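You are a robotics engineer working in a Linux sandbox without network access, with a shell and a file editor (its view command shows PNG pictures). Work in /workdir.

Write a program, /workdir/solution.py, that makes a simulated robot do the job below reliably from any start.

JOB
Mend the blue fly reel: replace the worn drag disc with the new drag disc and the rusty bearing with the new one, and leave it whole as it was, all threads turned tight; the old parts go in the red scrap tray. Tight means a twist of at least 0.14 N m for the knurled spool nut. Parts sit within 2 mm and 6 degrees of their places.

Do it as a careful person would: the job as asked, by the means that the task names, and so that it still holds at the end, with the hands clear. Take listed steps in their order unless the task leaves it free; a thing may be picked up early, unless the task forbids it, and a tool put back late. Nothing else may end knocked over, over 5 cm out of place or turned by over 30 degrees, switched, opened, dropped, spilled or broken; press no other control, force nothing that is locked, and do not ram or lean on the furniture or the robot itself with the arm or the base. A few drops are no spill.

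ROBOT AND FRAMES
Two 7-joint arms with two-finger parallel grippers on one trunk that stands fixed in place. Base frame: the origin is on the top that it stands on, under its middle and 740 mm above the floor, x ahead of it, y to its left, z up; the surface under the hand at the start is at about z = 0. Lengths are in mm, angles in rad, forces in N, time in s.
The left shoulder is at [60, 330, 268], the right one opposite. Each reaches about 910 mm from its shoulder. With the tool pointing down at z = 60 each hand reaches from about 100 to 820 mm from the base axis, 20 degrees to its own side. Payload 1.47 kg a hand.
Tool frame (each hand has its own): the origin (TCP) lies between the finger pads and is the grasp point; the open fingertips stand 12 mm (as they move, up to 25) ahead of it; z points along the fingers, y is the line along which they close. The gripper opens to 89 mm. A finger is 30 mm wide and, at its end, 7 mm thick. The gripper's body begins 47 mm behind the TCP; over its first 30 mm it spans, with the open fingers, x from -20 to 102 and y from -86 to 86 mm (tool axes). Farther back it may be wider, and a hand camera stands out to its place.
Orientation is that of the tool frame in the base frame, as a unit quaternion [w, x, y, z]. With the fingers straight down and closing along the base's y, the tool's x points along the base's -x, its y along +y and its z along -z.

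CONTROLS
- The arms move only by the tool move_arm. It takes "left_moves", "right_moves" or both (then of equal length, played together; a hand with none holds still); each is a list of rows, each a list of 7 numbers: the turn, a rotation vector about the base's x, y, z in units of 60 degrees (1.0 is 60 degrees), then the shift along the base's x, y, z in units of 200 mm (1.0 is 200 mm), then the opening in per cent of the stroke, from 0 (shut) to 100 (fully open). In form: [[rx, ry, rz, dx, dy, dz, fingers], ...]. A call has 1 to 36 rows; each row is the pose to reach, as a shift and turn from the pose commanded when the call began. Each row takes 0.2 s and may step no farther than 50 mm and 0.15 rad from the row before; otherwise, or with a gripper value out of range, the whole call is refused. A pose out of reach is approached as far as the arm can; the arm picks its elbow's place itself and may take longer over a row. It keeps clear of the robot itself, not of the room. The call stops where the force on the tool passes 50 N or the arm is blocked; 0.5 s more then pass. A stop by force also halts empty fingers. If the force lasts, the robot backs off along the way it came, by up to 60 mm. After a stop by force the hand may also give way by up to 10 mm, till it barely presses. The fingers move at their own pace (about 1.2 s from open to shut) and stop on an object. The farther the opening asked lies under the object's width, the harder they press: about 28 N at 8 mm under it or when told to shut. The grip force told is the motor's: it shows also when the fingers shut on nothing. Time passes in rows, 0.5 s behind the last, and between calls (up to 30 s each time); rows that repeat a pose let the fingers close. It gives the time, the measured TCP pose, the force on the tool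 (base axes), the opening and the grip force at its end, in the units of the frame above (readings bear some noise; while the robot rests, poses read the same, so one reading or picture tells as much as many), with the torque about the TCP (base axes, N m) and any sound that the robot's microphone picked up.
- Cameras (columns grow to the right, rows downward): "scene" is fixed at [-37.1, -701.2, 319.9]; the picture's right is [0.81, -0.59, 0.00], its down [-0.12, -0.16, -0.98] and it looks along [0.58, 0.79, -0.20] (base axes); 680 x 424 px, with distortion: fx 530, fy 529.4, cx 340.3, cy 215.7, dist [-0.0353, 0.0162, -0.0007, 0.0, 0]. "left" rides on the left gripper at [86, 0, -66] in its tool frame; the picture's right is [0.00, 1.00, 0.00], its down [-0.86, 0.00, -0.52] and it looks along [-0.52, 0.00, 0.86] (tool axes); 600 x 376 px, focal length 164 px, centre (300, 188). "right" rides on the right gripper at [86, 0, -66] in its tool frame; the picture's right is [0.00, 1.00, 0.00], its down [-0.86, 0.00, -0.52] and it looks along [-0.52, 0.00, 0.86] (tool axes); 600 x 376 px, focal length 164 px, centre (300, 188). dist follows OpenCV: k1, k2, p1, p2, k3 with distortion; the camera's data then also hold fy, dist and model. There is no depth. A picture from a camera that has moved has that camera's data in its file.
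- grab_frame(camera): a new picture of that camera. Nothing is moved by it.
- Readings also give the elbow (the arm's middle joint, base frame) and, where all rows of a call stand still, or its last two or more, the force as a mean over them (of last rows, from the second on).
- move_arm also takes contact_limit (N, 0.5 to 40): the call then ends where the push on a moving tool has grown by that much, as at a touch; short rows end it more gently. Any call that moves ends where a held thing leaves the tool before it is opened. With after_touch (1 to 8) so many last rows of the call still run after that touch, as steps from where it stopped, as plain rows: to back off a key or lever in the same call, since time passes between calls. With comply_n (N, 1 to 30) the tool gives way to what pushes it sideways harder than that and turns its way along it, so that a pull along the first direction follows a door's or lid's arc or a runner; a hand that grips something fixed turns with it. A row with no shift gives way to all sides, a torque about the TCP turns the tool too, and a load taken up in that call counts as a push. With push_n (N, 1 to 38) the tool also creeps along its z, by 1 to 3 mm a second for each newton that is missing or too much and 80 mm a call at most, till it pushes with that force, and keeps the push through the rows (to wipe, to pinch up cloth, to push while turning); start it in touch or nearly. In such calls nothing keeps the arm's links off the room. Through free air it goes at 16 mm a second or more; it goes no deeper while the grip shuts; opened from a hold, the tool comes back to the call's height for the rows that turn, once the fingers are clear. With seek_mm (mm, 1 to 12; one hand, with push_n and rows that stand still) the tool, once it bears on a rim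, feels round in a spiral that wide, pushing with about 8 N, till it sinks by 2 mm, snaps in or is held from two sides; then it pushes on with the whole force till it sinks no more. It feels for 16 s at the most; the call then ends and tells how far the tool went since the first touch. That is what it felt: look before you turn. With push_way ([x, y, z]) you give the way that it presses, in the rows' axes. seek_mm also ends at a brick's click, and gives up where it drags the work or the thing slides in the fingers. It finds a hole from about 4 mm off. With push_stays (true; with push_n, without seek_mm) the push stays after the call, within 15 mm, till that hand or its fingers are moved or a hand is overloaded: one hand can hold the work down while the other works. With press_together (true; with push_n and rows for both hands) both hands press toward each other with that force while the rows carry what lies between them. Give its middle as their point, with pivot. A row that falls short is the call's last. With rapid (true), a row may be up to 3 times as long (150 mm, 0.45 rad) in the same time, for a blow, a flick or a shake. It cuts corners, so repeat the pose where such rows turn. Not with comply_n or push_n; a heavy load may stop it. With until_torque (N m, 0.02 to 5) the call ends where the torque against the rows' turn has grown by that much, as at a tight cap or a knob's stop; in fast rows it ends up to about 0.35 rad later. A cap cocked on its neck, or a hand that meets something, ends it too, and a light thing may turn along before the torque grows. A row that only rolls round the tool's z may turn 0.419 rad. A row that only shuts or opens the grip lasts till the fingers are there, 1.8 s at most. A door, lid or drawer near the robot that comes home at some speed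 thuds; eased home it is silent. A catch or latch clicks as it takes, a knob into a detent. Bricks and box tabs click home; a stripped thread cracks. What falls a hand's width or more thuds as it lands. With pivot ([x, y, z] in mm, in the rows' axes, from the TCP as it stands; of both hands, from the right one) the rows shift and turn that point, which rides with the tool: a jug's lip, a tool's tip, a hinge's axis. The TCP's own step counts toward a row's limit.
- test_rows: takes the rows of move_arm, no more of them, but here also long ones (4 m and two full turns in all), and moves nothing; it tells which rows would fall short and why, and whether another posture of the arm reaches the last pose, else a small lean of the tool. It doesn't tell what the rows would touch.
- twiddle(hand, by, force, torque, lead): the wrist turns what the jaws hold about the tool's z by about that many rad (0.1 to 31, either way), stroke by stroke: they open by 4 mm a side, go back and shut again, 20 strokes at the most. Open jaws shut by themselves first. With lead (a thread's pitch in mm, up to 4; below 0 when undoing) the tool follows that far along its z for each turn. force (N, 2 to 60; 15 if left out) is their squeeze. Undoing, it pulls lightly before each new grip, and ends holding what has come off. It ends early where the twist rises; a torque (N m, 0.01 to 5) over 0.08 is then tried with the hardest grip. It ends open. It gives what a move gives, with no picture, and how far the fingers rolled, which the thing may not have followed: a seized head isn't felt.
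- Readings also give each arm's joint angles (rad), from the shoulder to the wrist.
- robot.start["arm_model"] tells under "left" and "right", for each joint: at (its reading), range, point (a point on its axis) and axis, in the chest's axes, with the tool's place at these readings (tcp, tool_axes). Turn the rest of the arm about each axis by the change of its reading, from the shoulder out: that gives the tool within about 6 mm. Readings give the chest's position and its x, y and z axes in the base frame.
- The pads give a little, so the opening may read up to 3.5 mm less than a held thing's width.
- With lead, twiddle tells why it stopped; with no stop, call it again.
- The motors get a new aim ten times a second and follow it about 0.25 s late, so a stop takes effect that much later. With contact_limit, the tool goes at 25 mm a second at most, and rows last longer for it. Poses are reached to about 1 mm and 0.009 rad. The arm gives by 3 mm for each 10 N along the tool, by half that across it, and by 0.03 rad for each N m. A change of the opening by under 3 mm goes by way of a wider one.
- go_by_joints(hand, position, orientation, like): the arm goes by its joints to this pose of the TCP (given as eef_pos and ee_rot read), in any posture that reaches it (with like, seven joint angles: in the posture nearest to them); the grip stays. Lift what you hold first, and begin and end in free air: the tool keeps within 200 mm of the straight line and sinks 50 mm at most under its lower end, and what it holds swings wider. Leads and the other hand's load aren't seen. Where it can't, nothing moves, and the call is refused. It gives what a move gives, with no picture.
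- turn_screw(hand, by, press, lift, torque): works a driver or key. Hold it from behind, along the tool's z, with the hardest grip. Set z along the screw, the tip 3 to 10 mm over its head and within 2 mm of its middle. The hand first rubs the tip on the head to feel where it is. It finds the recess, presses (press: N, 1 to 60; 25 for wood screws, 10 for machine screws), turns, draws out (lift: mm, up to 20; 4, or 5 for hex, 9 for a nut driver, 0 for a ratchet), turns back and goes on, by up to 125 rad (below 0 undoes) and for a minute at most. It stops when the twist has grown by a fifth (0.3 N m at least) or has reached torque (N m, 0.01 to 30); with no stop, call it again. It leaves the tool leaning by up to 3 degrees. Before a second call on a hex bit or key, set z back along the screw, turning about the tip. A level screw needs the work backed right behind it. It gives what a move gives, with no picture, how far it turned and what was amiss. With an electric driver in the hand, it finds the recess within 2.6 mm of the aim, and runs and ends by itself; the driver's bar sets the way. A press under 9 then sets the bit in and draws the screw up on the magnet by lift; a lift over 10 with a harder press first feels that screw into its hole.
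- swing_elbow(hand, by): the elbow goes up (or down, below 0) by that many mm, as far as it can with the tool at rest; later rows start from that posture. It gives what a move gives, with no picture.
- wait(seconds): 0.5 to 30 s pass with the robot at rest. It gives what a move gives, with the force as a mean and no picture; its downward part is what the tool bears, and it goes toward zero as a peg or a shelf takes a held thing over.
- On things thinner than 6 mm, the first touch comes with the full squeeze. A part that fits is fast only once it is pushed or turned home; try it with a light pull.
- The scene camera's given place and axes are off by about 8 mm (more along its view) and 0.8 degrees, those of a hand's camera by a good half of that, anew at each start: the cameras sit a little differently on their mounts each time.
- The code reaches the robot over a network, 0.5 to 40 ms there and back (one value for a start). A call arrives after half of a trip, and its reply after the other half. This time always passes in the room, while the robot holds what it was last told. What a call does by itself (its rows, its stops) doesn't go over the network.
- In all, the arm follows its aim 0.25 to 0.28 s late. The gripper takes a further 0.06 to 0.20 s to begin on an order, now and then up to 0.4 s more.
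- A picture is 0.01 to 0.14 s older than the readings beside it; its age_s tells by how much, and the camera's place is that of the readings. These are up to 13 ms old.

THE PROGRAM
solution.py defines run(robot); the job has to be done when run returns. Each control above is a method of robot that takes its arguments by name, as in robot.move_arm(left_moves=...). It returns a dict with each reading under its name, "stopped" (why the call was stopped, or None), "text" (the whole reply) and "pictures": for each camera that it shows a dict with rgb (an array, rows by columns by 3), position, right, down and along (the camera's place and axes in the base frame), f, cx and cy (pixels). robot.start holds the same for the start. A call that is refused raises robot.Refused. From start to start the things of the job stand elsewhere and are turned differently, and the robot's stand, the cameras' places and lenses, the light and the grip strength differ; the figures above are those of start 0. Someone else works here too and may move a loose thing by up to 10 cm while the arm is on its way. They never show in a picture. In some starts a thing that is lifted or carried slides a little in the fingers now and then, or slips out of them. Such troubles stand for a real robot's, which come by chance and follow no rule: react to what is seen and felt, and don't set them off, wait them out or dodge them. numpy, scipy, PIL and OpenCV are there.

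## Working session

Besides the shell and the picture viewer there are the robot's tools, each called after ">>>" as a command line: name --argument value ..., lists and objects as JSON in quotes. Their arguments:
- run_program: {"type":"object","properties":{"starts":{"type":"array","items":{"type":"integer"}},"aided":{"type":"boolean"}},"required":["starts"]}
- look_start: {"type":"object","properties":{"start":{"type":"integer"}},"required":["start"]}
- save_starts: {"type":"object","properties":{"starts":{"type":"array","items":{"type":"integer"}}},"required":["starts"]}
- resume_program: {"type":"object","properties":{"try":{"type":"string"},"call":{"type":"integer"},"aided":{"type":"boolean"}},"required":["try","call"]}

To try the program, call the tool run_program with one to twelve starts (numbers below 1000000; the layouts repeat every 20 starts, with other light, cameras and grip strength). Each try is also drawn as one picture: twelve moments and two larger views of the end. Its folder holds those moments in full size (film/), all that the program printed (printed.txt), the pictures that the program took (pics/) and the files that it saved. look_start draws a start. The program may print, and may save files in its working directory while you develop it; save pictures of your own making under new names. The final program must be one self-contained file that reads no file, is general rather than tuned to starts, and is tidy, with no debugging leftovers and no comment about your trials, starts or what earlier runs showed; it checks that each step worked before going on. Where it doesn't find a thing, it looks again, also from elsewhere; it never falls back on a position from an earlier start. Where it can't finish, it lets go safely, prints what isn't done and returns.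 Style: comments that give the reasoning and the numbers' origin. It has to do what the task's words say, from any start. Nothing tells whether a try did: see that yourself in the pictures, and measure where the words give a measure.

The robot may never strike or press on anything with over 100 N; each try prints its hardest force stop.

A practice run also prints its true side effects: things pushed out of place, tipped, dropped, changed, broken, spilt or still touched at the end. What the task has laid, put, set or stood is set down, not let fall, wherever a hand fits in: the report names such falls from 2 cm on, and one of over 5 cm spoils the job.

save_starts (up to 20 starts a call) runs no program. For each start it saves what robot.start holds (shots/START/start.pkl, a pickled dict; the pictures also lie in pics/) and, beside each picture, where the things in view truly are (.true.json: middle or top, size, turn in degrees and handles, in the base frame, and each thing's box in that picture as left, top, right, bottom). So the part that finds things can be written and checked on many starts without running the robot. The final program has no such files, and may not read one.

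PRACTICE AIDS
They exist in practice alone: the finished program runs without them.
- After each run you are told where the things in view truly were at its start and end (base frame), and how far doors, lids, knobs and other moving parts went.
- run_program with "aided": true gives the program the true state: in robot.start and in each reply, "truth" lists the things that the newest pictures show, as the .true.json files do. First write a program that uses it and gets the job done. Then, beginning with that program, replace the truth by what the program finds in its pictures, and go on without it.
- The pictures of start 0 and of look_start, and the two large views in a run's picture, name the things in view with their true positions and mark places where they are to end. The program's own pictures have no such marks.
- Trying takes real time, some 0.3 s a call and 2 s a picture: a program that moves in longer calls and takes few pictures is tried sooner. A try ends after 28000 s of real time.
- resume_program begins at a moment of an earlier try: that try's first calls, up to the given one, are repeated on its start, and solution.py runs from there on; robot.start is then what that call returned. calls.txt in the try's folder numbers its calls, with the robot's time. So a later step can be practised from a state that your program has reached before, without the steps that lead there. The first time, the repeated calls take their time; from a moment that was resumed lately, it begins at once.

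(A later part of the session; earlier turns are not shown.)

```bash
cd /workdir && wc -l src/*.py && ls dev runs | head -80 && cat dev/build.sh
```

```text
  207 src/10_head.py
  215 src/20_arm.py
   93 src/30_view.py
  174 src/40_find.py
  110 src/45_lie.py
  147 src/50_table.py
  307 src/60_crew.py
  202 src/65_rescue.py
  332 src/70_job.py
 1787 total
dev:
ba.py
build.sh
casecrop.py
common.py
crop.py
e1.py
e2.py
e3.py
e4.py
e5.py
e6.py
elb.py
fac.py
hook.py
inject.py
lg
lib0.py
maps.py
mont.py
old
ov.py
rep.py
resume.sh
rl
seg
sg
show.py
t_close.py
t_col.py
t_data.py
t_geo.py
t_grips.py
t_lay.py
t_lie.py
t_map.py
t_modes.py
t_prof.py
t_reel.py
t_seat.py
t_start.py
t_table.py
t_true.py
toss.py
ul
v0.py
vv.py

runs:
002_start0
003_start0
004_start0
005_start0
006_start0
007_start3
008_start0
009_start1
010_start1
010_start15
010_start3
010_start9
011_start0
011_start10
011_start13
011_start19
011_start2
011_start3
011_start38
011_start4
011_start5
011_start6
011_start7
011_start8
012_start13
012_start19
012_start2
012_start3
012_start38
012_start5
012_start6
#!/bin/sh
# build.sh        -> solution.py with the logging hook;  build.sh final -> without
cd /workdir; cat src/*.py > solution.py; [ "$1" = final ] || cat dev/hook.py >> solution.py
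python -m py_compile solution.py && wc -l solution.py
```

```bash
cd /workdir && cat src/10_head.py src/20_arm.py
```

```text
"""Mend the blue fly reel: swap its drag disc and its bearing.

The leaflet stacks the parts on the spindle in this order: drag disc (on a square seat), clutch
plate, bearing, spool, nut.  The program takes them off from the top, lays the good ones on free
table and the old ones in the tray, and builds the stack up again with the new ones.

Everything is found with the hand cameras, whose mounts are first calibrated on the reel.  A loose
thing is looked at again right before it is gripped, and each step is checked by the fingers'
opening, by the height at which the part bears, and in a picture.

Lengths are in mm, angles in rad, forces in N, all in the base frame unless said otherwise.
"""
from contextlib import suppress
from dataclasses import dataclass
from itertools import product
from typing import NamedTuple

import cv2
import numpy as np
from scipy import ndimage
from scipy.optimize import least_squares
from scipy.spatial.transform import Rotation

# The reel on its board, measured in pictures and by touch.  The reel's own frame has its origin on
# the spindle and its x towards the block that holds the reel's foot.
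BOARD_FRONT, BOARD_BACK, BOARD_HALF_WIDTH, BOARD_TOP = -62.0, 95.0, 85.0, 10.0
FRAME_INSIDE, FRAME_RADIUS, FRAME_FLOOR, FRAME_TOP = 45.5, 50.0, 25.0, 53.0
SPINDLE_RADIUS, SPINDLE_TOP = 4.0, 74.0
REEL_TOP = 78.0
SPOOL_FACE = 56.0
SPOOL_RING = 27.0             # radius of the blue line on the spool's face
HANDLE_ORBIT = 38.0           # from the spool's axis to its handle and its brass counterweight
HANDLE_WIDTH, HANDLE_TOP = 12.0, 76.0
THREAD_PITCH = 1.25
NUT_TORQUE = 0.23             # N m: the 0.14 asked for, plus four times the noise of the reading

TRAY_HALF = (70.0, 50.0)
TRAY_FLOOR, TRAY_RIM = 4.0, 22.0
LEAFLET_TOP = 265.0           # the tallest thing on the table

SHOULDER = (60.0, 330.0, 268.0)     # the left one
STROKE = 89.0                 # the gripper's full opening
FINGER_HALF = 15.0            # half of a finger's width
LEANS = np.radians(np.arange(-44, 67, 2))       # farther, the camera or the gripper's back meets the table
ARM_SPAN = 635.0              # shoulder to wrist: 649 by the arm model, less a margin
ARM_FOLD = 125.0              # the least level distance of the wrist from the shoulder
WRIST_IN_TOOL = (-76.0, 247.0)      # from the TCP to the wrist: away from the shoulder, and back
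OVER_LEAFLET = 330.0          # a TCP height at which even the held spool clears the leaflet
OVER_REEL = 87.0              # the height of whatever hangs lowest while the hand crosses the reel
CLEARANCE = 12.0              # under a part that is carried: the arm strays by up to half of that
CAMERA_OUT = 86.0             # from the tool's axis to the hand camera
MOUNT_SPREAD = np.array([4.0] * 3 + [0.008] * 3)     # how far that camera may sit off, as told

# Colours as ranges of lightness, warmth and greenness beside the grey table (see View).  They are
# wide enough for both the lamp's glare and the hand's shadow.
GREY = ((-1.2, 0.35), (-0.2, 0.3), (-0.09, 0.09))
WOOD = ((-0.4, 1.0), (0.22, 0.9), (0.0, 0.2))
CORK = ((-0.8, 1.2), (0.3, 1.1), (-0.04, 0.17))
BLUE = ((-2.5, 1.5), (-3.0, -0.35), (-0.2, 0.25))
SEAL = ((-0.6, 1.5), (-1.0, -0.03), (-0.3, 0.0))
STEEL = ((0.08, 2.0), (-0.4, 0.38), (-0.14, 0.06))
METAL = ((-0.35, 2.0), (-0.4, 0.42), (-0.14, 0.06))      # steel at a slant mirrors the room, not the lamp
RED = ((-1.5, 1.0), (0.6, 3.0), (-1.0, -0.22))
BRASS = ((-2.0, 1.5), (0.3, 3.0), (0.17, 1.0))
RUST = ((-3.0, -0.15), (0.3, 1.6), (-0.26, 0.05))
WORN = ((-3.0, -0.35), (0.0, 0.8), (-0.12, 0.1))


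class GiveUp(Exception):
    """The job cannot go on."""


class Setback(Exception):
    """A step did not work out; it can be tried again after a new look."""


def unit(angle):
    return np.stack([np.cos(angle), np.sin(angle)], -1)


def angle_of(vector):
    return float(np.arctan2(vector[1], vector[0]))


def wrap(angle, period=2 * np.pi):
    return (angle + period / 2) % period - period / 2


def turned(points, angle):
    c, s = np.cos(angle), np.sin(angle)
    return np.asarray(points, float) @ np.array([[c, s], [-s, c]])


def at_height(xy, z):
    xy = np.asarray(xy, float)
    return np.concatenate([xy, np.broadcast_to(z, xy.shape[:-1])[..., None]], -1)


def length(vectors):
    return np.linalg.norm(vectors, axis=-1)


def from_lines(point, start, ends):
    """The distance of a point from the straight lines between a start and each of the ends."""
    ways = ends - start
    along = np.clip(ways @ (point - start) / (length(ways) ** 2 + 1), 0, 1)
    return length(start + ways * along[..., None] - point)


def penalty(shortfalls):
    """The weighted sum of the amounts by which wishes are missed."""
    return sum(weight * np.maximum(shortfall, 0) for weight, shortfall in shortfalls)


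def best(rated):
    """Of tuples that begin with a merit, the one with the greatest."""
    return max(rated, key=lambda found: found[0])


class Place(NamedTuple):
    """Where a thing lies on the table and how it is turned."""
    xy: np.ndarray
    yaw: float

    def to_base(self, points):
        return self.xy + turned(points, self.yaw)

    def box_distance(self, xy, half, middle=(0.0, 0.0)):
        """Distance of points from a rectangle that is given in this frame; negative inside."""
        beyond = np.abs(turned(xy - self.xy, -self.yaw) - middle) - half
        return length(np.maximum(beyond, 0)) + np.minimum(beyond.max(-1), 0)


def board_distance(reel, xy):
    return reel.box_distance(xy, ((BOARD_BACK - BOARD_FRONT) / 2, BOARD_HALF_WIDTH),
                             ((BOARD_BACK + BOARD_FRONT) / 2, 0.0))


class Band(NamedTuple):
    """A ring on a part's face, with the least share of it that a colour covers."""
    colour: tuple
    radii: tuple
    cover: float = 0.7
    shiny: bool = False       # whether the lamp's glare can wipe the colour out


class Tube(NamedTuple):
    """A piece of a part's body."""
    inner: float
    outer: float
    bottom: float
    top: float


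@dataclass(eq=False)
class Part:
    """A round part of the reel.  Its heights count from its own underside."""
    name: str
    edges: tuple              # radius and height of each circle that shows, from below round to the top
    tubes: tuple              # its body; the last is the piece that it is gripped by
    grip_height: float        # height of the fingertips when it is gripped
    seat: float               # z of its underside in the whole reel
    bands: tuple              # the colours by which it is known
    sides: tuple              # the colours of its underside and its top, however it lies
    period: float = 0.0       # the turn after which it sits the same again; 0 if any turn will do
    either_way: bool = False  # whether it may as well lie upside down
    on_spindle: bool = True
    xy: np.ndarray = None     # where it was last known to be
    level: float = 0.0        # z of its underside there
    yaw: float = 0.0          # how far it is turned from the way it sits in the reel

    def __post_init__(self):
        self.edges = np.array(self.edges, float)
        outer = self.edges[:, 0] > 0.8 * self.edges[:, 0].max()
        self.outline = self.edges[outer]
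        self.radius, self.face = self.outline.max(0)
        self.rings = self.edges[~outer & (self.edges[:, 1] == self.face), 0]
        self.width, self.height = 2 * self.tubes[-1].outer, self.tubes[-1].top

    @property
    def foot(self):
        return at_height(self.xy, self.level)


def reel_parts():
    """The five parts in the order in which they come off, and then the two new ones."""
    bearing = dict(tubes=(Tube(0, 11, 0, 7),), grip_height=1.3, seat=45.3, either_way=True)
    disc = dict(tubes=(Tube(0, 25, 0, 9),), grip_height=1.6, seat=25.0)
    return [
        Part("spool nut", ((4.5, 0), (14, 0), (13.8, 7.5), (11.6, 11.6)), (Tube(0, 14, 0, 12),),
             grip_height=3.0, seat=66.0, bands=(Band(BLUE, (0, 11)),), sides=(BLUE, BLUE)),
        Part("spool", ((4, 25), (29, 25), (29, 0), (45, 0), (49.5, 28), (28, 28), (26, 28), (12.5, 38), (4, 38)),
             (Tube(29, 45, 0, 25), Tube(0, 49.5, 23, 28), Tube(0, 12.5, 28, 38)),
             grip_height=30.0, seat=28.0, bands=(Band(STEEL, (30, 48), 0.6),), sides=(METAL, METAL),
             period=2 * np.pi),
        Part("rusty bearing", ((11, 0), (10.8, 6.6)), **bearing, bands=(Band(RUST, (5, 10)),), sides=(RUST, RUST)),
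        Part("clutch plate", ((3.5, 0), (23.5, 0), (23.5, 2.6), (9.3, 11), (3.5, 11)),
             (Tube(0, 23.5, 0, 3), Tube(0, 9.35, 3, 11)),
             grip_height=4.8, seat=34.0, bands=(Band(BRASS, (11, 21), shiny=True),), sides=(BRASS, BRASS),
             period=2 * np.pi),
        Part("worn drag disc", ((25, 0), (24.3, 8.5)), **disc, bands=(Band(WORN, (13, 23)),), sides=(METAL, WORN)),
        Part("new drag disc", ((25, 0), (24.3, 8.5), (11, 8.5)), **disc, bands=(Band(CORK, (13, 23)),),
             sides=(METAL, CORK), period=np.pi / 2, on_spindle=False),
        Part("new bearing", ((3.6, 0), (5.9, 0), (8.4, 0), (11, 0), (10.8, 6.6), (8.4, 6.6), (5.9, 6.6), (3.6, 6.6)), **bearing,
             bands=(Band(SEAL, (6, 8.5), 0.4), Band(STEEL, (8.8, 10.3), 0.5)), sides=(METAL, METAL), on_spindle=False)]


# ------------------------------------------------------------------------------------------ arms

def tip_length(gap):
    """How far the fingertips stand ahead of the TCP: they swing on 55 mm links, 12 mm when open."""
    return np.sqrt(55.0 ** 2 - (gap / 2 - 8.9) ** 2) - 29.75


class Pose(NamedTuple):
    """A tool pose with the fingers down.  The camera stands out towards heading, and a lean tips
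    the fingers that way too, about the line along which they close."""
    xy: np.ndarray
    z: float
    heading: float
    lean: float = 0.0

    @property
    def position(self):
        return at_height(self.xy, self.z)

    @property
    def rotation(self):
        return Rotation.from_euler("ZXY", [self.heading, np.pi, self.lean])

    @property
    def wrist(self):
        return self.xy - WRIST_IN_TOOL[1] * np.sin(self.lean) * unit(self.heading)

    def at(self, z):
        return self._replace(z=z)


def hand_outline(pose, gap):
    """Points on the fingers and their links, on the gripper's body, the camera and the wrist."""
    finger = [(x, gap / 2 + y, tip_length(gap) - back) for x in np.linspace(-FINGER_HALF, FINGER_HALF, 7)
              for back, thick in ((0, 7), (8, 7), (17, 11), (28, 11), (42, 16), (62, 42)) for y in (0, thick)]
    side = np.array(finger + [(-20, 0, -47), (15, 0, -47), (-35, 50, -47), (60, 25, -47), (100, 25, -67),
                              (-55, 20, -81), (-35, 35, -150), (35, 35, -150), (-45, 45, -270), (45, 45, -270)])
    return pose.position + pose.rotation.apply(np.vstack([side, side * [1, -1, 1]]))


class Hand:
    """One arm.  Rows count from the commanded pose, which the readings only give to about 1 mm,
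    so the hand keeps its own estimate of it: the aim."""

    def __init__(self, robot, side, readings):
        self.robot, self.side, self.readings = robot, side, readings
        self.sign = 1 if side == "left" else -1
        self.shoulder = np.array([SHOULDER[0], SHOULDER[1] * self.sign])
        self.opening = STROKE
        self.mount = np.zeros(6)      # the camera's error: shift and turn in its own axes
        self.barred = []              # places that it turned out not to get to
        self.aim_position, self.aim_rotation = self.position, self.rotation

    def read(self, name):
        return self.readings[f"{self.side}_{name}"]

    @property
    def position(self):
        return np.array(self.read("eef_pos"), float)

    @property
    def rotation(self):
        return Rotation.from_quat(np.roll(self.read("ee_rot"), -1))

    @property
    def gap(self):
        return self.read("finger_gap")

    @property
    def pose(self):
        """The measured pose, its heading counted from the arm's own direction as the wrist is."""
        xy, x_axis = self.position[:2], self.rotation.apply([1, 0, 0])
        near = self.azimuth(xy) + self.sign * self.read("joint angles")[6] / 2
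        return Pose(xy, self.position[2], near + wrap(angle_of(x_axis) - near), np.arcsin(x_axis[2]))

    def azimuth(self, xy):
        return angle_of(xy - self.shoulder)

    def distance(self, xy):
        return length(xy - self.shoulder)

    def ceiling(self, xy, lean=0.0):
        """The greatest TCP height over xy that the arm spans, or -inf if it spans none."""
        out, up = turned(WRIST_IN_TOOL, lean)
        wrist = self.distance(xy) + out
        return SHOULDER[2] - up + np.sqrt(ARM_SPAN ** 2 - wrist ** 2) if ARM_FOLD < wrist < ARM_SPAN else -np.inf

    def leans(self, xy, z):
        """The three least leans with which the hand gets to a place: outward where the arm is too
        short, inward where it does not fold far enough."""
        leans = np.radians([0, 6, 10, 14, 18, 22, 26, 30]) * np.sign(self.distance(xy) - 450)
        return [lean for lean in leans if self.ceiling(xy, lean) >= z][:3]

    def crowding(self, xy):
        """How much the trunk and the other arm are in the way of this one reaching to places."""
        from_trunk, from_other = from_lines(np.zeros(2), self.shoulder, xy), length(xy - self.shoulder * [1, -1])
        return penalty(((3, 120 - from_trunk), (3, 270 - from_other)))

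    def strain(self, xy):
        """How ill places suit this arm.  Far out it is stretched; close in, the elbow swings out
        backwards, where a wall may be."""
        reach = self.distance(xy)
        return (self.crowding(xy) + penalty((30, 60 - length(xy - place)) for place in self.barred)
                + penalty(((1, reach - 600), (10, reach - 670), (2, 330 - reach), (10, 215 - reach))))

    def call(self, control, **arguments):
        """Runs a control that leaves the commanded pose wherever the tool ended."""
        reply = getattr(self.robot, control)(**arguments)
        self.readings.update(reply)
        self.aim_position, self.aim_rotation = self.position, self.rotation
        return reply

    def rows(self, poses):
        rows, before = [], np.zeros(3)
        for pose in poses:
            turn = (pose.rotation * self.aim_rotation.inv()).as_rotvec()
            if length(turn - before) > np.pi:       # go on past half a turn, not back round
                turn -= 2 * np.pi * turn / length(turn)
            before = turn
            shift = pose.position - self.aim_position
            opening = np.clip(100 * self.opening / STROKE, 0, 100)
            rows.append([float(v) for v in (*turn / (np.pi / 3), *shift / 200, opening)])
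        return {f"{self.side}_moves": rows}

    def play(self, poses, **options):
        """Moves through the poses.  Tells whether the hand got to the last one unhindered."""
        for first in range(0, len(poses), 20):
            piece = poses[first:first + 20]
            if self.call("move_arm", **self.rows(piece), **options)["stopped"]:
                return False
            if length(self.position - piece[-1].position) > 3:      # a swinging elbow makes the tool lag
                self.call("wait", seconds=1.0)
            miss = self.position - piece[-1].position
            twist = (self.rotation * piece[-1].rotation.inv()).as_rotvec()
            if length(miss) > 12 or length(twist) > 0.06:
                return False
            if length(miss) < 3:      # the arm's error has a mean of zero: what stays is the aim's
                self.aim_position = piece[-1].position + 0.3 * miss
                self.aim_rotation = Rotation.from_rotvec(0.3 * twist) * piece[-1].rotation
        return True

    def nudge(self, shift=(0.0, 0.0, 0.0)):
        """One row that only shifts the tool, or only moves the fingers."""
        row = [0, 0, 0, *(float(v) / 200 for v in shift), float(np.clip(100 * self.opening / STROKE, 0, 100))]
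        self.readings.update(self.robot.move_arm(**{f"{self.side}_moves": [row]}))
        self.aim_position = self.aim_position + shift

    def set_gap(self, opening):
        self.opening = opening
        self.nudge()

    def press(self, force, turn=0.0, rows=2, **options):
        """Pushes along the fingers with a force while turning about the vertical."""
        opening = float(100 * self.opening / STROKE)
        moves = [[0, 0, float(turn * k / rows / (np.pi / 3)), 0, 0, 0, opening] for k in range(1, rows + 1)]
        return self.call("move_arm", **{f"{self.side}_moves": moves}, push_n=force, **options)

    def path(self, start, *goals, step=36.0):
        """Poses from start through the goals, on arcs about the shoulder: these keep clear of
        the arm's own base and keep the wrist within its range."""
        def polar(pose):
            return np.array([self.distance(pose.xy), self.azimuth(pose.xy), *pose[1:]])
        poses = []
        for a, b in zip(map(polar, (start, *goals)), map(polar, goals)):
            change = b - a
            way = length([change[0], change[1] * max(a[0], b[0]), change[2]])
            count = int(max(way / step, length(change[3:]) / 0.12)) + 1     # a row may turn 0.15
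            for k in range(1, count + 1):
                reach, azimuth, *rest = a + change * k / count
                poses.append(Pose(self.shoulder + reach * unit(azimuth), *rest))
        return poses

    def go(self, goal, step=36.0, **options):
        now = self.pose
        goal = goal._replace(heading=now.heading + wrap(goal.heading - now.heading))
        return self.play(self.path(now, goal, step=step), **options)

    def settle(self, goal, tolerance=0.5):
        """Brings the measured TCP onto the goal.  The arm moves in steps of about 1 mm, so if it
        does not hit the tolerance soon, twice that will do."""
        for allowed in np.linspace(tolerance, 2 * tolerance, 7):
            miss = goal.position - self.position
            if length(miss * [1, 1, 0.6]) < allowed:
                return
            self.nudge(0.6 * miss)

    def test(self, poses):
        """What the robot has against a path; empty if nothing."""
        sample = [poses[i] for i in np.unique(np.linspace(len(poses) - 1, 0, 30).astype(int))]
        text = self.robot.test_rows(**self.rows(sample))["text"]
        return "" if "every row is in reach" in text else text

    @property
    def winding(self):
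        """How far the upper arm or the forearm has crept round about its own length."""
        return np.abs(self.read("joint angles")[2:5:2]).max()

    def unwind(self):
        """Takes the same pose in the plain posture, if it can: in one plane, with the elbow up."""
        like = [-self.sign * self.azimuth(self.pose.xy), 0.0, 0.0, 1.6, 0.0, 1.6, 0.0]
        with suppress(self.robot.Refused):
            self.call("go_by_joints", hand=self.side, position=self.read("eef_pos"),
                      orientation=self.read("ee_rot"), like=like)

    def rest_pose(self):
        """High enough for the other arm to work underneath, and inside the shoulders' width."""
        azimuth = -0.09 * self.sign
        return Pose(self.shoulder + 360.0 * unit(azimuth), 500.0, azimuth)

    def look(self):
        """A picture may be older than the pose beside it, so the arm comes to rest first."""
        self.readings.update(self.robot.wait(seconds=0.5))
        return View(self.robot.grab_frame(camera=self.side)["pictures"][self.side], self)
```

```bash
cd /workdir && cat src/60_crew.py
```

```text
# ------------------------------------------------------------------------ getting about and looking

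def prefer(direction, weight):
    """A cost of headings that grows with their angle from a direction."""
    return lambda heading: weight * abs(wrap(heading - direction))


class Crew:
    """The two hands.  One works at a time, while the other waits high up."""

    def __init__(self, robot, bench):
        readings = dict(robot.start)
        self.hands = [Hand(robot, side, readings) for side in ("right", "left")]
        self.hand, self.bench = self.hands[0], bench
        self.held = None          # the part in the fingers
        self.hang = 0.0           # how far its underside is below the TCP
        self.held_lean = 0.0      # the hand's lean at which that part is level
        self.seen = []            # the loose things in the newest picture
        self.tried = []           # the poses in which it has reached for a part in vain
        self.empty = []           # the places where that part only seemed to be
        self.start_views = [View(robot.start["pictures"][hand.side], hand) for hand in self.hands
                            if hand.side in robot.start["pictures"]]

    @property
    def travel_height(self):
        return OVER_REEL + (self.hang if self.held else tip_length(20.0))

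    def least_height(self, pose):
        """A part is carried just clear of what is under it, so that it stays upright if it falls."""
        if not self.held:
            return self.travel_height
        rim = at_height(pose.xy + self.held.radius * rays(16), pose.z - self.hang)
        spare = self.bench.headroom(np.vstack([rim, hand_outline(pose, self.hand.gap)]), [self.held])
        return min(pose.z - spare + CLEARANCE, self.travel_height)

    def best_hand(self, *places):
        """The working hand, unless the other one is clearly better placed."""
        return min(self.hands, key=lambda hand: sum(map(hand.strain, places)) + 60 * (hand is not self.hand))

    def use(self, hand):
        if hand is not self.hand or hand.winding > 1.7:
            self.rest()
            self.hand = hand

    def rest(self):
        """Parks the working hand.  Up there the arm has room to take its plain posture again."""
        pose = self.hand.rest_pose()
        self.approach(pose.xy, pose.z, cost=prefer(pose.heading, 100))
        if self.hand.winding > 0.75:
            self.hand.unwind()

    def rise(self):
        """Straight up till the hand can travel, gently while something may still be in the way."""
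        hand, part, start = self.hand, self.held, self.hand.pose
        top = self.least_height(start)
        for _ in range(3):
            if hand.pose.z > top - 3 or hand.go(start.at(top), step=10, contact_limit=15):
                return
            if part and hand.read("ft_force")[2] < -20:       # what is caught fast is not torn loose
                hand.go(start, step=3, contact_limit=30)
                part.on_spindle = length(start.xy - self.bench.reel.xy) < FINGER_HALF
                self.release()
                raise Setback(f"the {part.name} does not come free")

    def stances(self, xy, z, low, shift, headings, cost):
        """Poses over a place, best first: with room round the hand down to the height low, the
        wrist not near its stop, and no more turning or leaning than needed."""
        hand, rated = self.hand, []
        azimuth = hand.azimuth(xy)
        for heading in [azimuth, *np.radians(np.arange(0, 360, 15))] if headings is None else headings:
            tcp = xy - shift * unit(heading)
            leans = [self.held_lean] if self.held else hand.leans(tcp, z)
            for lean, wrist in product(leans, wrap(heading - azimuth) + np.array([-2 * np.pi, 0, 2 * np.pi])):
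                # A lean only helps along the arm; the elbow helps the wrist a little past its stop.
                if abs(wrist) < (0.3 if lean else 3.6) and hand.ceiling(tcp, lean) >= z:
                    pose = Pose(tcp, z, azimuth + wrist, lean)
                    room = self.bench.room_for_hand(pose.at(low), hand.opening, self.held)
                    rated.append((3 * max(0, 30 - room) + 100 * max(0, abs(wrist) - 2.6) + 3 * abs(wrist)
                                  + 5 * abs(pose.heading - hand.pose.heading) + 500 * np.sqrt(abs(lean))
                                  + 0.2 * hand.strain(tcp) + cost(heading), pose))
        return [pose for _, pose in sorted(rated, key=lambda pair: pair[0])]

    def routes(self, goal):
        """Paths to a pose, best first: direct, drawn in towards the shoulder, or over everything."""
        hand, start = self.hand, self.hand.pose
        if self.held:
            start = start.at(max(start.z, self.travel_height))

        def drawn_in(pose, reach, z):
            xy = hand.shoulder + min(reach, hand.distance(pose.xy)) * unit(hand.azimuth(pose.xy))
            return Pose(xy, z, pose.heading, *hand.leans(xy, z)[:1])

        def vias(reach, z):
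            return [drawn_in(start, reach, z), drawn_in(goal, reach, z)]

        def toll(path, rooms):            # what slips out over bare table is easy to pick up again
            over_things = self.bench.level_at(np.array([pose.xy for pose in path])) > 0
            return len(path) + np.maximum(20 - rooms, 0).sum() + (5 * over_things.sum() if self.held else 0)

        def straightened(pose):           # turning with a strong lean would flip the wrist over
            lean = self.held_lean if self.held else drawn_in(pose, np.inf, pose.z).lean
            return pose._replace(lean=lean) if abs(lean - pose.lean) > 0.2 else pose

        first, last = straightened(start), straightened(goal)
        nearer, top = min(hand.distance(start.xy), hand.distance(goal.xy)), max(start.z, goal.z)
        options = [[], [first._replace(heading=goal.heading)], [last._replace(heading=start.heading)],
                   vias(np.inf, top), *(vias(max(nearer - k, 250), top) for k in (0, 80, 160)),
                   vias(600, max(top, OVER_LEAFLET))]
        paths = [hand.path(start, first, *option, last, goal) for option in options]
        rated = sorted(((path, self.room_along(path)) for path in paths), key=lambda pair: toll(*pair))
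        enough = min(10, max(rooms.min() for _, rooms in rated) - 5)
        paths = [path for path, rooms in rated if rooms.min() >= enough]
        return (self.lowered(start, path) for path in paths) if self.held else paths

    def lowered(self, start, path):
        """A path as low as a held part may go."""
        poses = [start, *self.hand.path(start, *path, step=19)]
        heights = [pose.z if pose.z > self.travel_height + 5 else self.least_height(pose) for pose in poses]
        return self.hand.path(self.hand.pose, *map(Pose.at, poses, ndimage.maximum_filter1d(heights, 3)), step=30)

    def approach(self, xy, z=None, low=None, shift=0.0, headings=None, cost=lambda heading: 0.0):
        """Brings the hand over a place, in a pose from which it can go straight down to low.
        With a shift, the point over the place lies that far from the tool towards the camera."""
        z = z or self.travel_height
        self.rise()
        goal = self.get_over([pose.at(low or z) for pose in self.stances(xy, z, low or z, shift, headings, cost)], z)
        if goal is None:
            self.hand.barred.append(xy)
            raise Setback(f"the {self.hand.side} hand cannot get to {np.round(xy)}")
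        return goal.at(z)

    def get_over(self, goals, z, backed_out=False):
        """Brings the hand to the height z over the first of the poses that the arm can go down to."""
        hand = self.hand
        for goal in goals:
            for path in self.routes(goal.at(z)):
                objection = hand.test(path + hand.path(goal.at(z), goal))
                if not objection:
                    self.travel(path)
                    return goal
                if "no clear posture" in objection:
                    break
            if not backed_out and ("(row 1:" in objection or "(row 2:" in objection):
                self.back_out()
                return self.get_over(goals, z, backed_out=True)
        return None

    def back_out(self):
        """If even the first step falls short, the arm is hemmed in by the robot itself or is at
        its joints' ends.  It shifts to where it is freer, and stands upright there."""
        hand, start = self.hand, self.hand.pose
        rated = []
        for way in (*140 * rays(12), *70 * rays(12)):
            end = start._replace(xy=start.xy + way, z=max(start.z, self.travel_height))
            path = hand.path(start, end, end._replace(lean=self.held_lean if self.held else 0.0), step=20)
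            rooms = np.minimum(self.room_along(path), 20)
            if rooms.min() > min(rooms[0] - 20, 5):
                rated.append((10 * rooms[2:].min() - hand.strain(end.xy) - hand.crowding(end.wrist), path))
        for _, path in sorted(rated, key=lambda pair: -pair[0]):
            if f"{len(path)} (row" not in hand.test(path):        # only the last row has to be in reach
                hand.play(path, contact_limit=10)
                return self.check_hold()

    def room_along(self, path):
        return np.array([self.bench.room_for_hand(pose, self.hand.opening, self.held) for pose in path])

    def travel(self, path):
        """Follows a path, feeling its way if it is not known to be clear."""
        arrived = self.hand.play(path, **({} if self.room_along(path).min() > 5 else {"contact_limit": 10}))
        self.check_hold()
        if not arrived:
            raise Setback(f"the {self.hand.side} hand was held up on its way")

    def check_hold(self):
        """The fingers are told to shut 10 mm or more under a part's width, and do so if it is gone."""
        if self.held and self.hand.gap < max(self.hand.opening + 5, 0.8):
            part, self.held = self.held, None
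            part.xy, part.yaw = self.hand.pose.xy, part.yaw + self.hand.pose.heading
            raise Setback(f"the {part.name} has left the fingers")

    def lower(self, goal):
        """Takes the open fingers down round a part; a touch on the way means that they missed."""
        hand = self.hand
        self.tried.append(goal)
        hand.go(goal.at(hand.pose.z))
        for above in (14.0, 1.0):
            z = goal.z + above
            if hand.pose.z > z + 2 and not hand.go(goal.at(z), step=3, contact_limit=6) and hand.pose.z > z + 3:
                raise Setback("the fingers met something on their way down")
            hand.settle(goal.at(z - 1), tolerance=0.6 if above < 2 else 1.5)

    def lift(self, part, hang, lean):
        self.held, self.hang, self.held_lean, part.on_spindle = part, hang, lean, False
        part.yaw -= self.hand.pose.heading      # while it is held, its turn counts from the hand's
        self.rise()
        self.check_hold()
        self.tried, self.empty = [], []

    def release(self):
        """Opens a little and draws back: along the fingers if they lean, and then up."""
        part, hand, pose = self.held, self.hand, self.hand.pose
        part.yaw = wrap(part.yaw + pose.heading)
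        hand.set_gap(hand.gap + 8)
        self.held = None
        if abs(pose.lean) > 0.2:
            back = pose.position - pose.rotation.apply([0, 0, 45])
            hand.go(pose._replace(xy=back[:2], z=back[2]), step=10, contact_limit=10)
        self.rise()

    def set_down(self, pose, doubt=6):
        """Lowers the held part till it bears, and lets go unless that is far above the pose."""
        part, hand = self.held, self.hand
        if hand.go(pose.at(pose.z + doubt), step=5, contact_limit=4):
            hand.go(pose.at(pose.z - 20), step=1.5, contact_limit=3)
        self.check_hold()
        if hand.pose.z > pose.z + doubt + 2:
            raise Setback(f"the {part.name} met something on its way down")
        part.xy = hand.pose.xy + tip_length(hand.gap) * np.sin(pose.lean) * unit(pose.heading)
        part.level = float(self.bench.level_at(part.xy))
        self.release()

    def look(self, view=None, lost=None):
        """Takes a picture and notes where it shows the tray and the parts that lie in it or on
        the table.  Unless a part is lost, it can only have been moved by about 100 mm."""
        bench, view = self.bench, view or self.hand.look()
        tray = spot_tray(view)
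        bench.tray = tray or bench.tray
        bench.add(view)
        rated = []
        for part in bench.parts:
            if part.on_spindle or part is self.held:
                continue
            for merit, foot in spot_part(view, part, bench.level_at):
                moved = 100.0 if part.xy is None or part is lost else length(foot[:2] - part.xy)
                if moved < 130 and foot[2] <= TRAY_FLOOR:
                    rated.append((merit + 0.25 * (moved < 20), part, foot))
        self.seen = []
        for merit, part, foot in sorted(rated, key=lambda found: -found[0]):
            taken = any(other is part or length(other.foot - foot) < other.radius for other in self.seen)
            if merit > 0.55 and not taken and not on_robot(foot[:2]):       # other shapes stay under 0.5
                part.xy, part.level = foot[:2], foot[2]
                self.seen.append(part)
        self.seen += ["tray"] if tray else []
        return view

    def sweep(self, near=None, lost=None):
        """Takes one picture after another: from both sides of a place, then all over the table."""
        bench, places = self.bench, []
        if near is not None:
            z = 230.0 if bench.lookup(bench.from_tall, near) > 60 else OVER_LEAFLET
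            hand = self.hand if self.held else self.best_hand(near)
            places += [(hand, near, z, turn) for turn in (1.5, -1.5)]
        for hand in sorted(self.hands, key=lambda hand: hand is not self.hand)[:1 if self.held else 2]:
            for reach, azimuth in ((330, 0.9), (330, 0.2), (600, 0.6), (600, 0.0), (400, -0.7)):
                xy = hand.shoulder + reach * unit(-hand.sign * azimuth)
                if bench.lookup(bench.from_edge, xy) > 120:
                    places.append((hand, xy, OVER_LEAFLET, 0.0))
        for hand, xy, z, turn in places:
            self.use(hand)
            try:
                self.approach(xy, z, shift=50.0, cost=prefer(hand.azimuth(xy) + turn, 60))
            except Setback:
                continue
            yield self.look(lost=lost)

    def search(self, thing, last=None):
        """Looks for the tray or a part till a picture shows it."""
        if not any(thing in self.seen for _ in self.sweep(last, thing)):
            raise Setback(f"the {getattr(thing, 'name', thing)} does not show on the table")

    def find_reel(self):
        """Brings both hands to rest, and looks for the reel on the way and then from nearer by."""
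        found = [spot_reel(self.look(view)) for view in self.start_views]
        for hand in self.hands:           # up first: the hands may start close to each other
            hand.go(hand.pose.at(min(hand.rest_pose().z, hand.ceiling(hand.pose.xy))))
        for hand in sorted(self.hands, key=lambda hand: -hand.sign * hand.position[1]):
            self.hand = hand
            self.rest()
            found.append(spot_reel(self.look()))
        merit, place = best(found)
        views = self.sweep(place.xy if merit > 0.25 else None)
        while merit < 0.45:               # a board that is half out of the picture stays under that
            view = next(views, None)
            if view is None:
                raise GiveUp("the reel is nowhere to be seen")
            merit, place = spot_reel(view)
        self.bench.reel = place
        self.bench.redraw()

    def measure_reel(self):
        """Calibrates the working hand's camera and the reel's place from three sides or more."""
        hand, views = self.hand, []
        for turn, z, shift in ((0.0, 170, 40), (2.1, 115, 0), (-2.1, 115, 0), (-1.0, 130, 0), (1.0, 130, 0)):
            xy = self.bench.reel.xy
            self.approach(xy, z, shift=shift, cost=prefer(hand.azimuth(xy) + turn, 200))
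            views.append(self.look())
            place, misfit = calibrate(hand, views)
            if misfit < 0.3:              # a good fit leaves a tenth of a pixel
                self.bench.reel = place
                if len(views) >= 3:
                    return views[0]
            else:
                views.pop()
                hand.mount = np.zeros(6)
        raise GiveUp("the reel cannot be measured")
```

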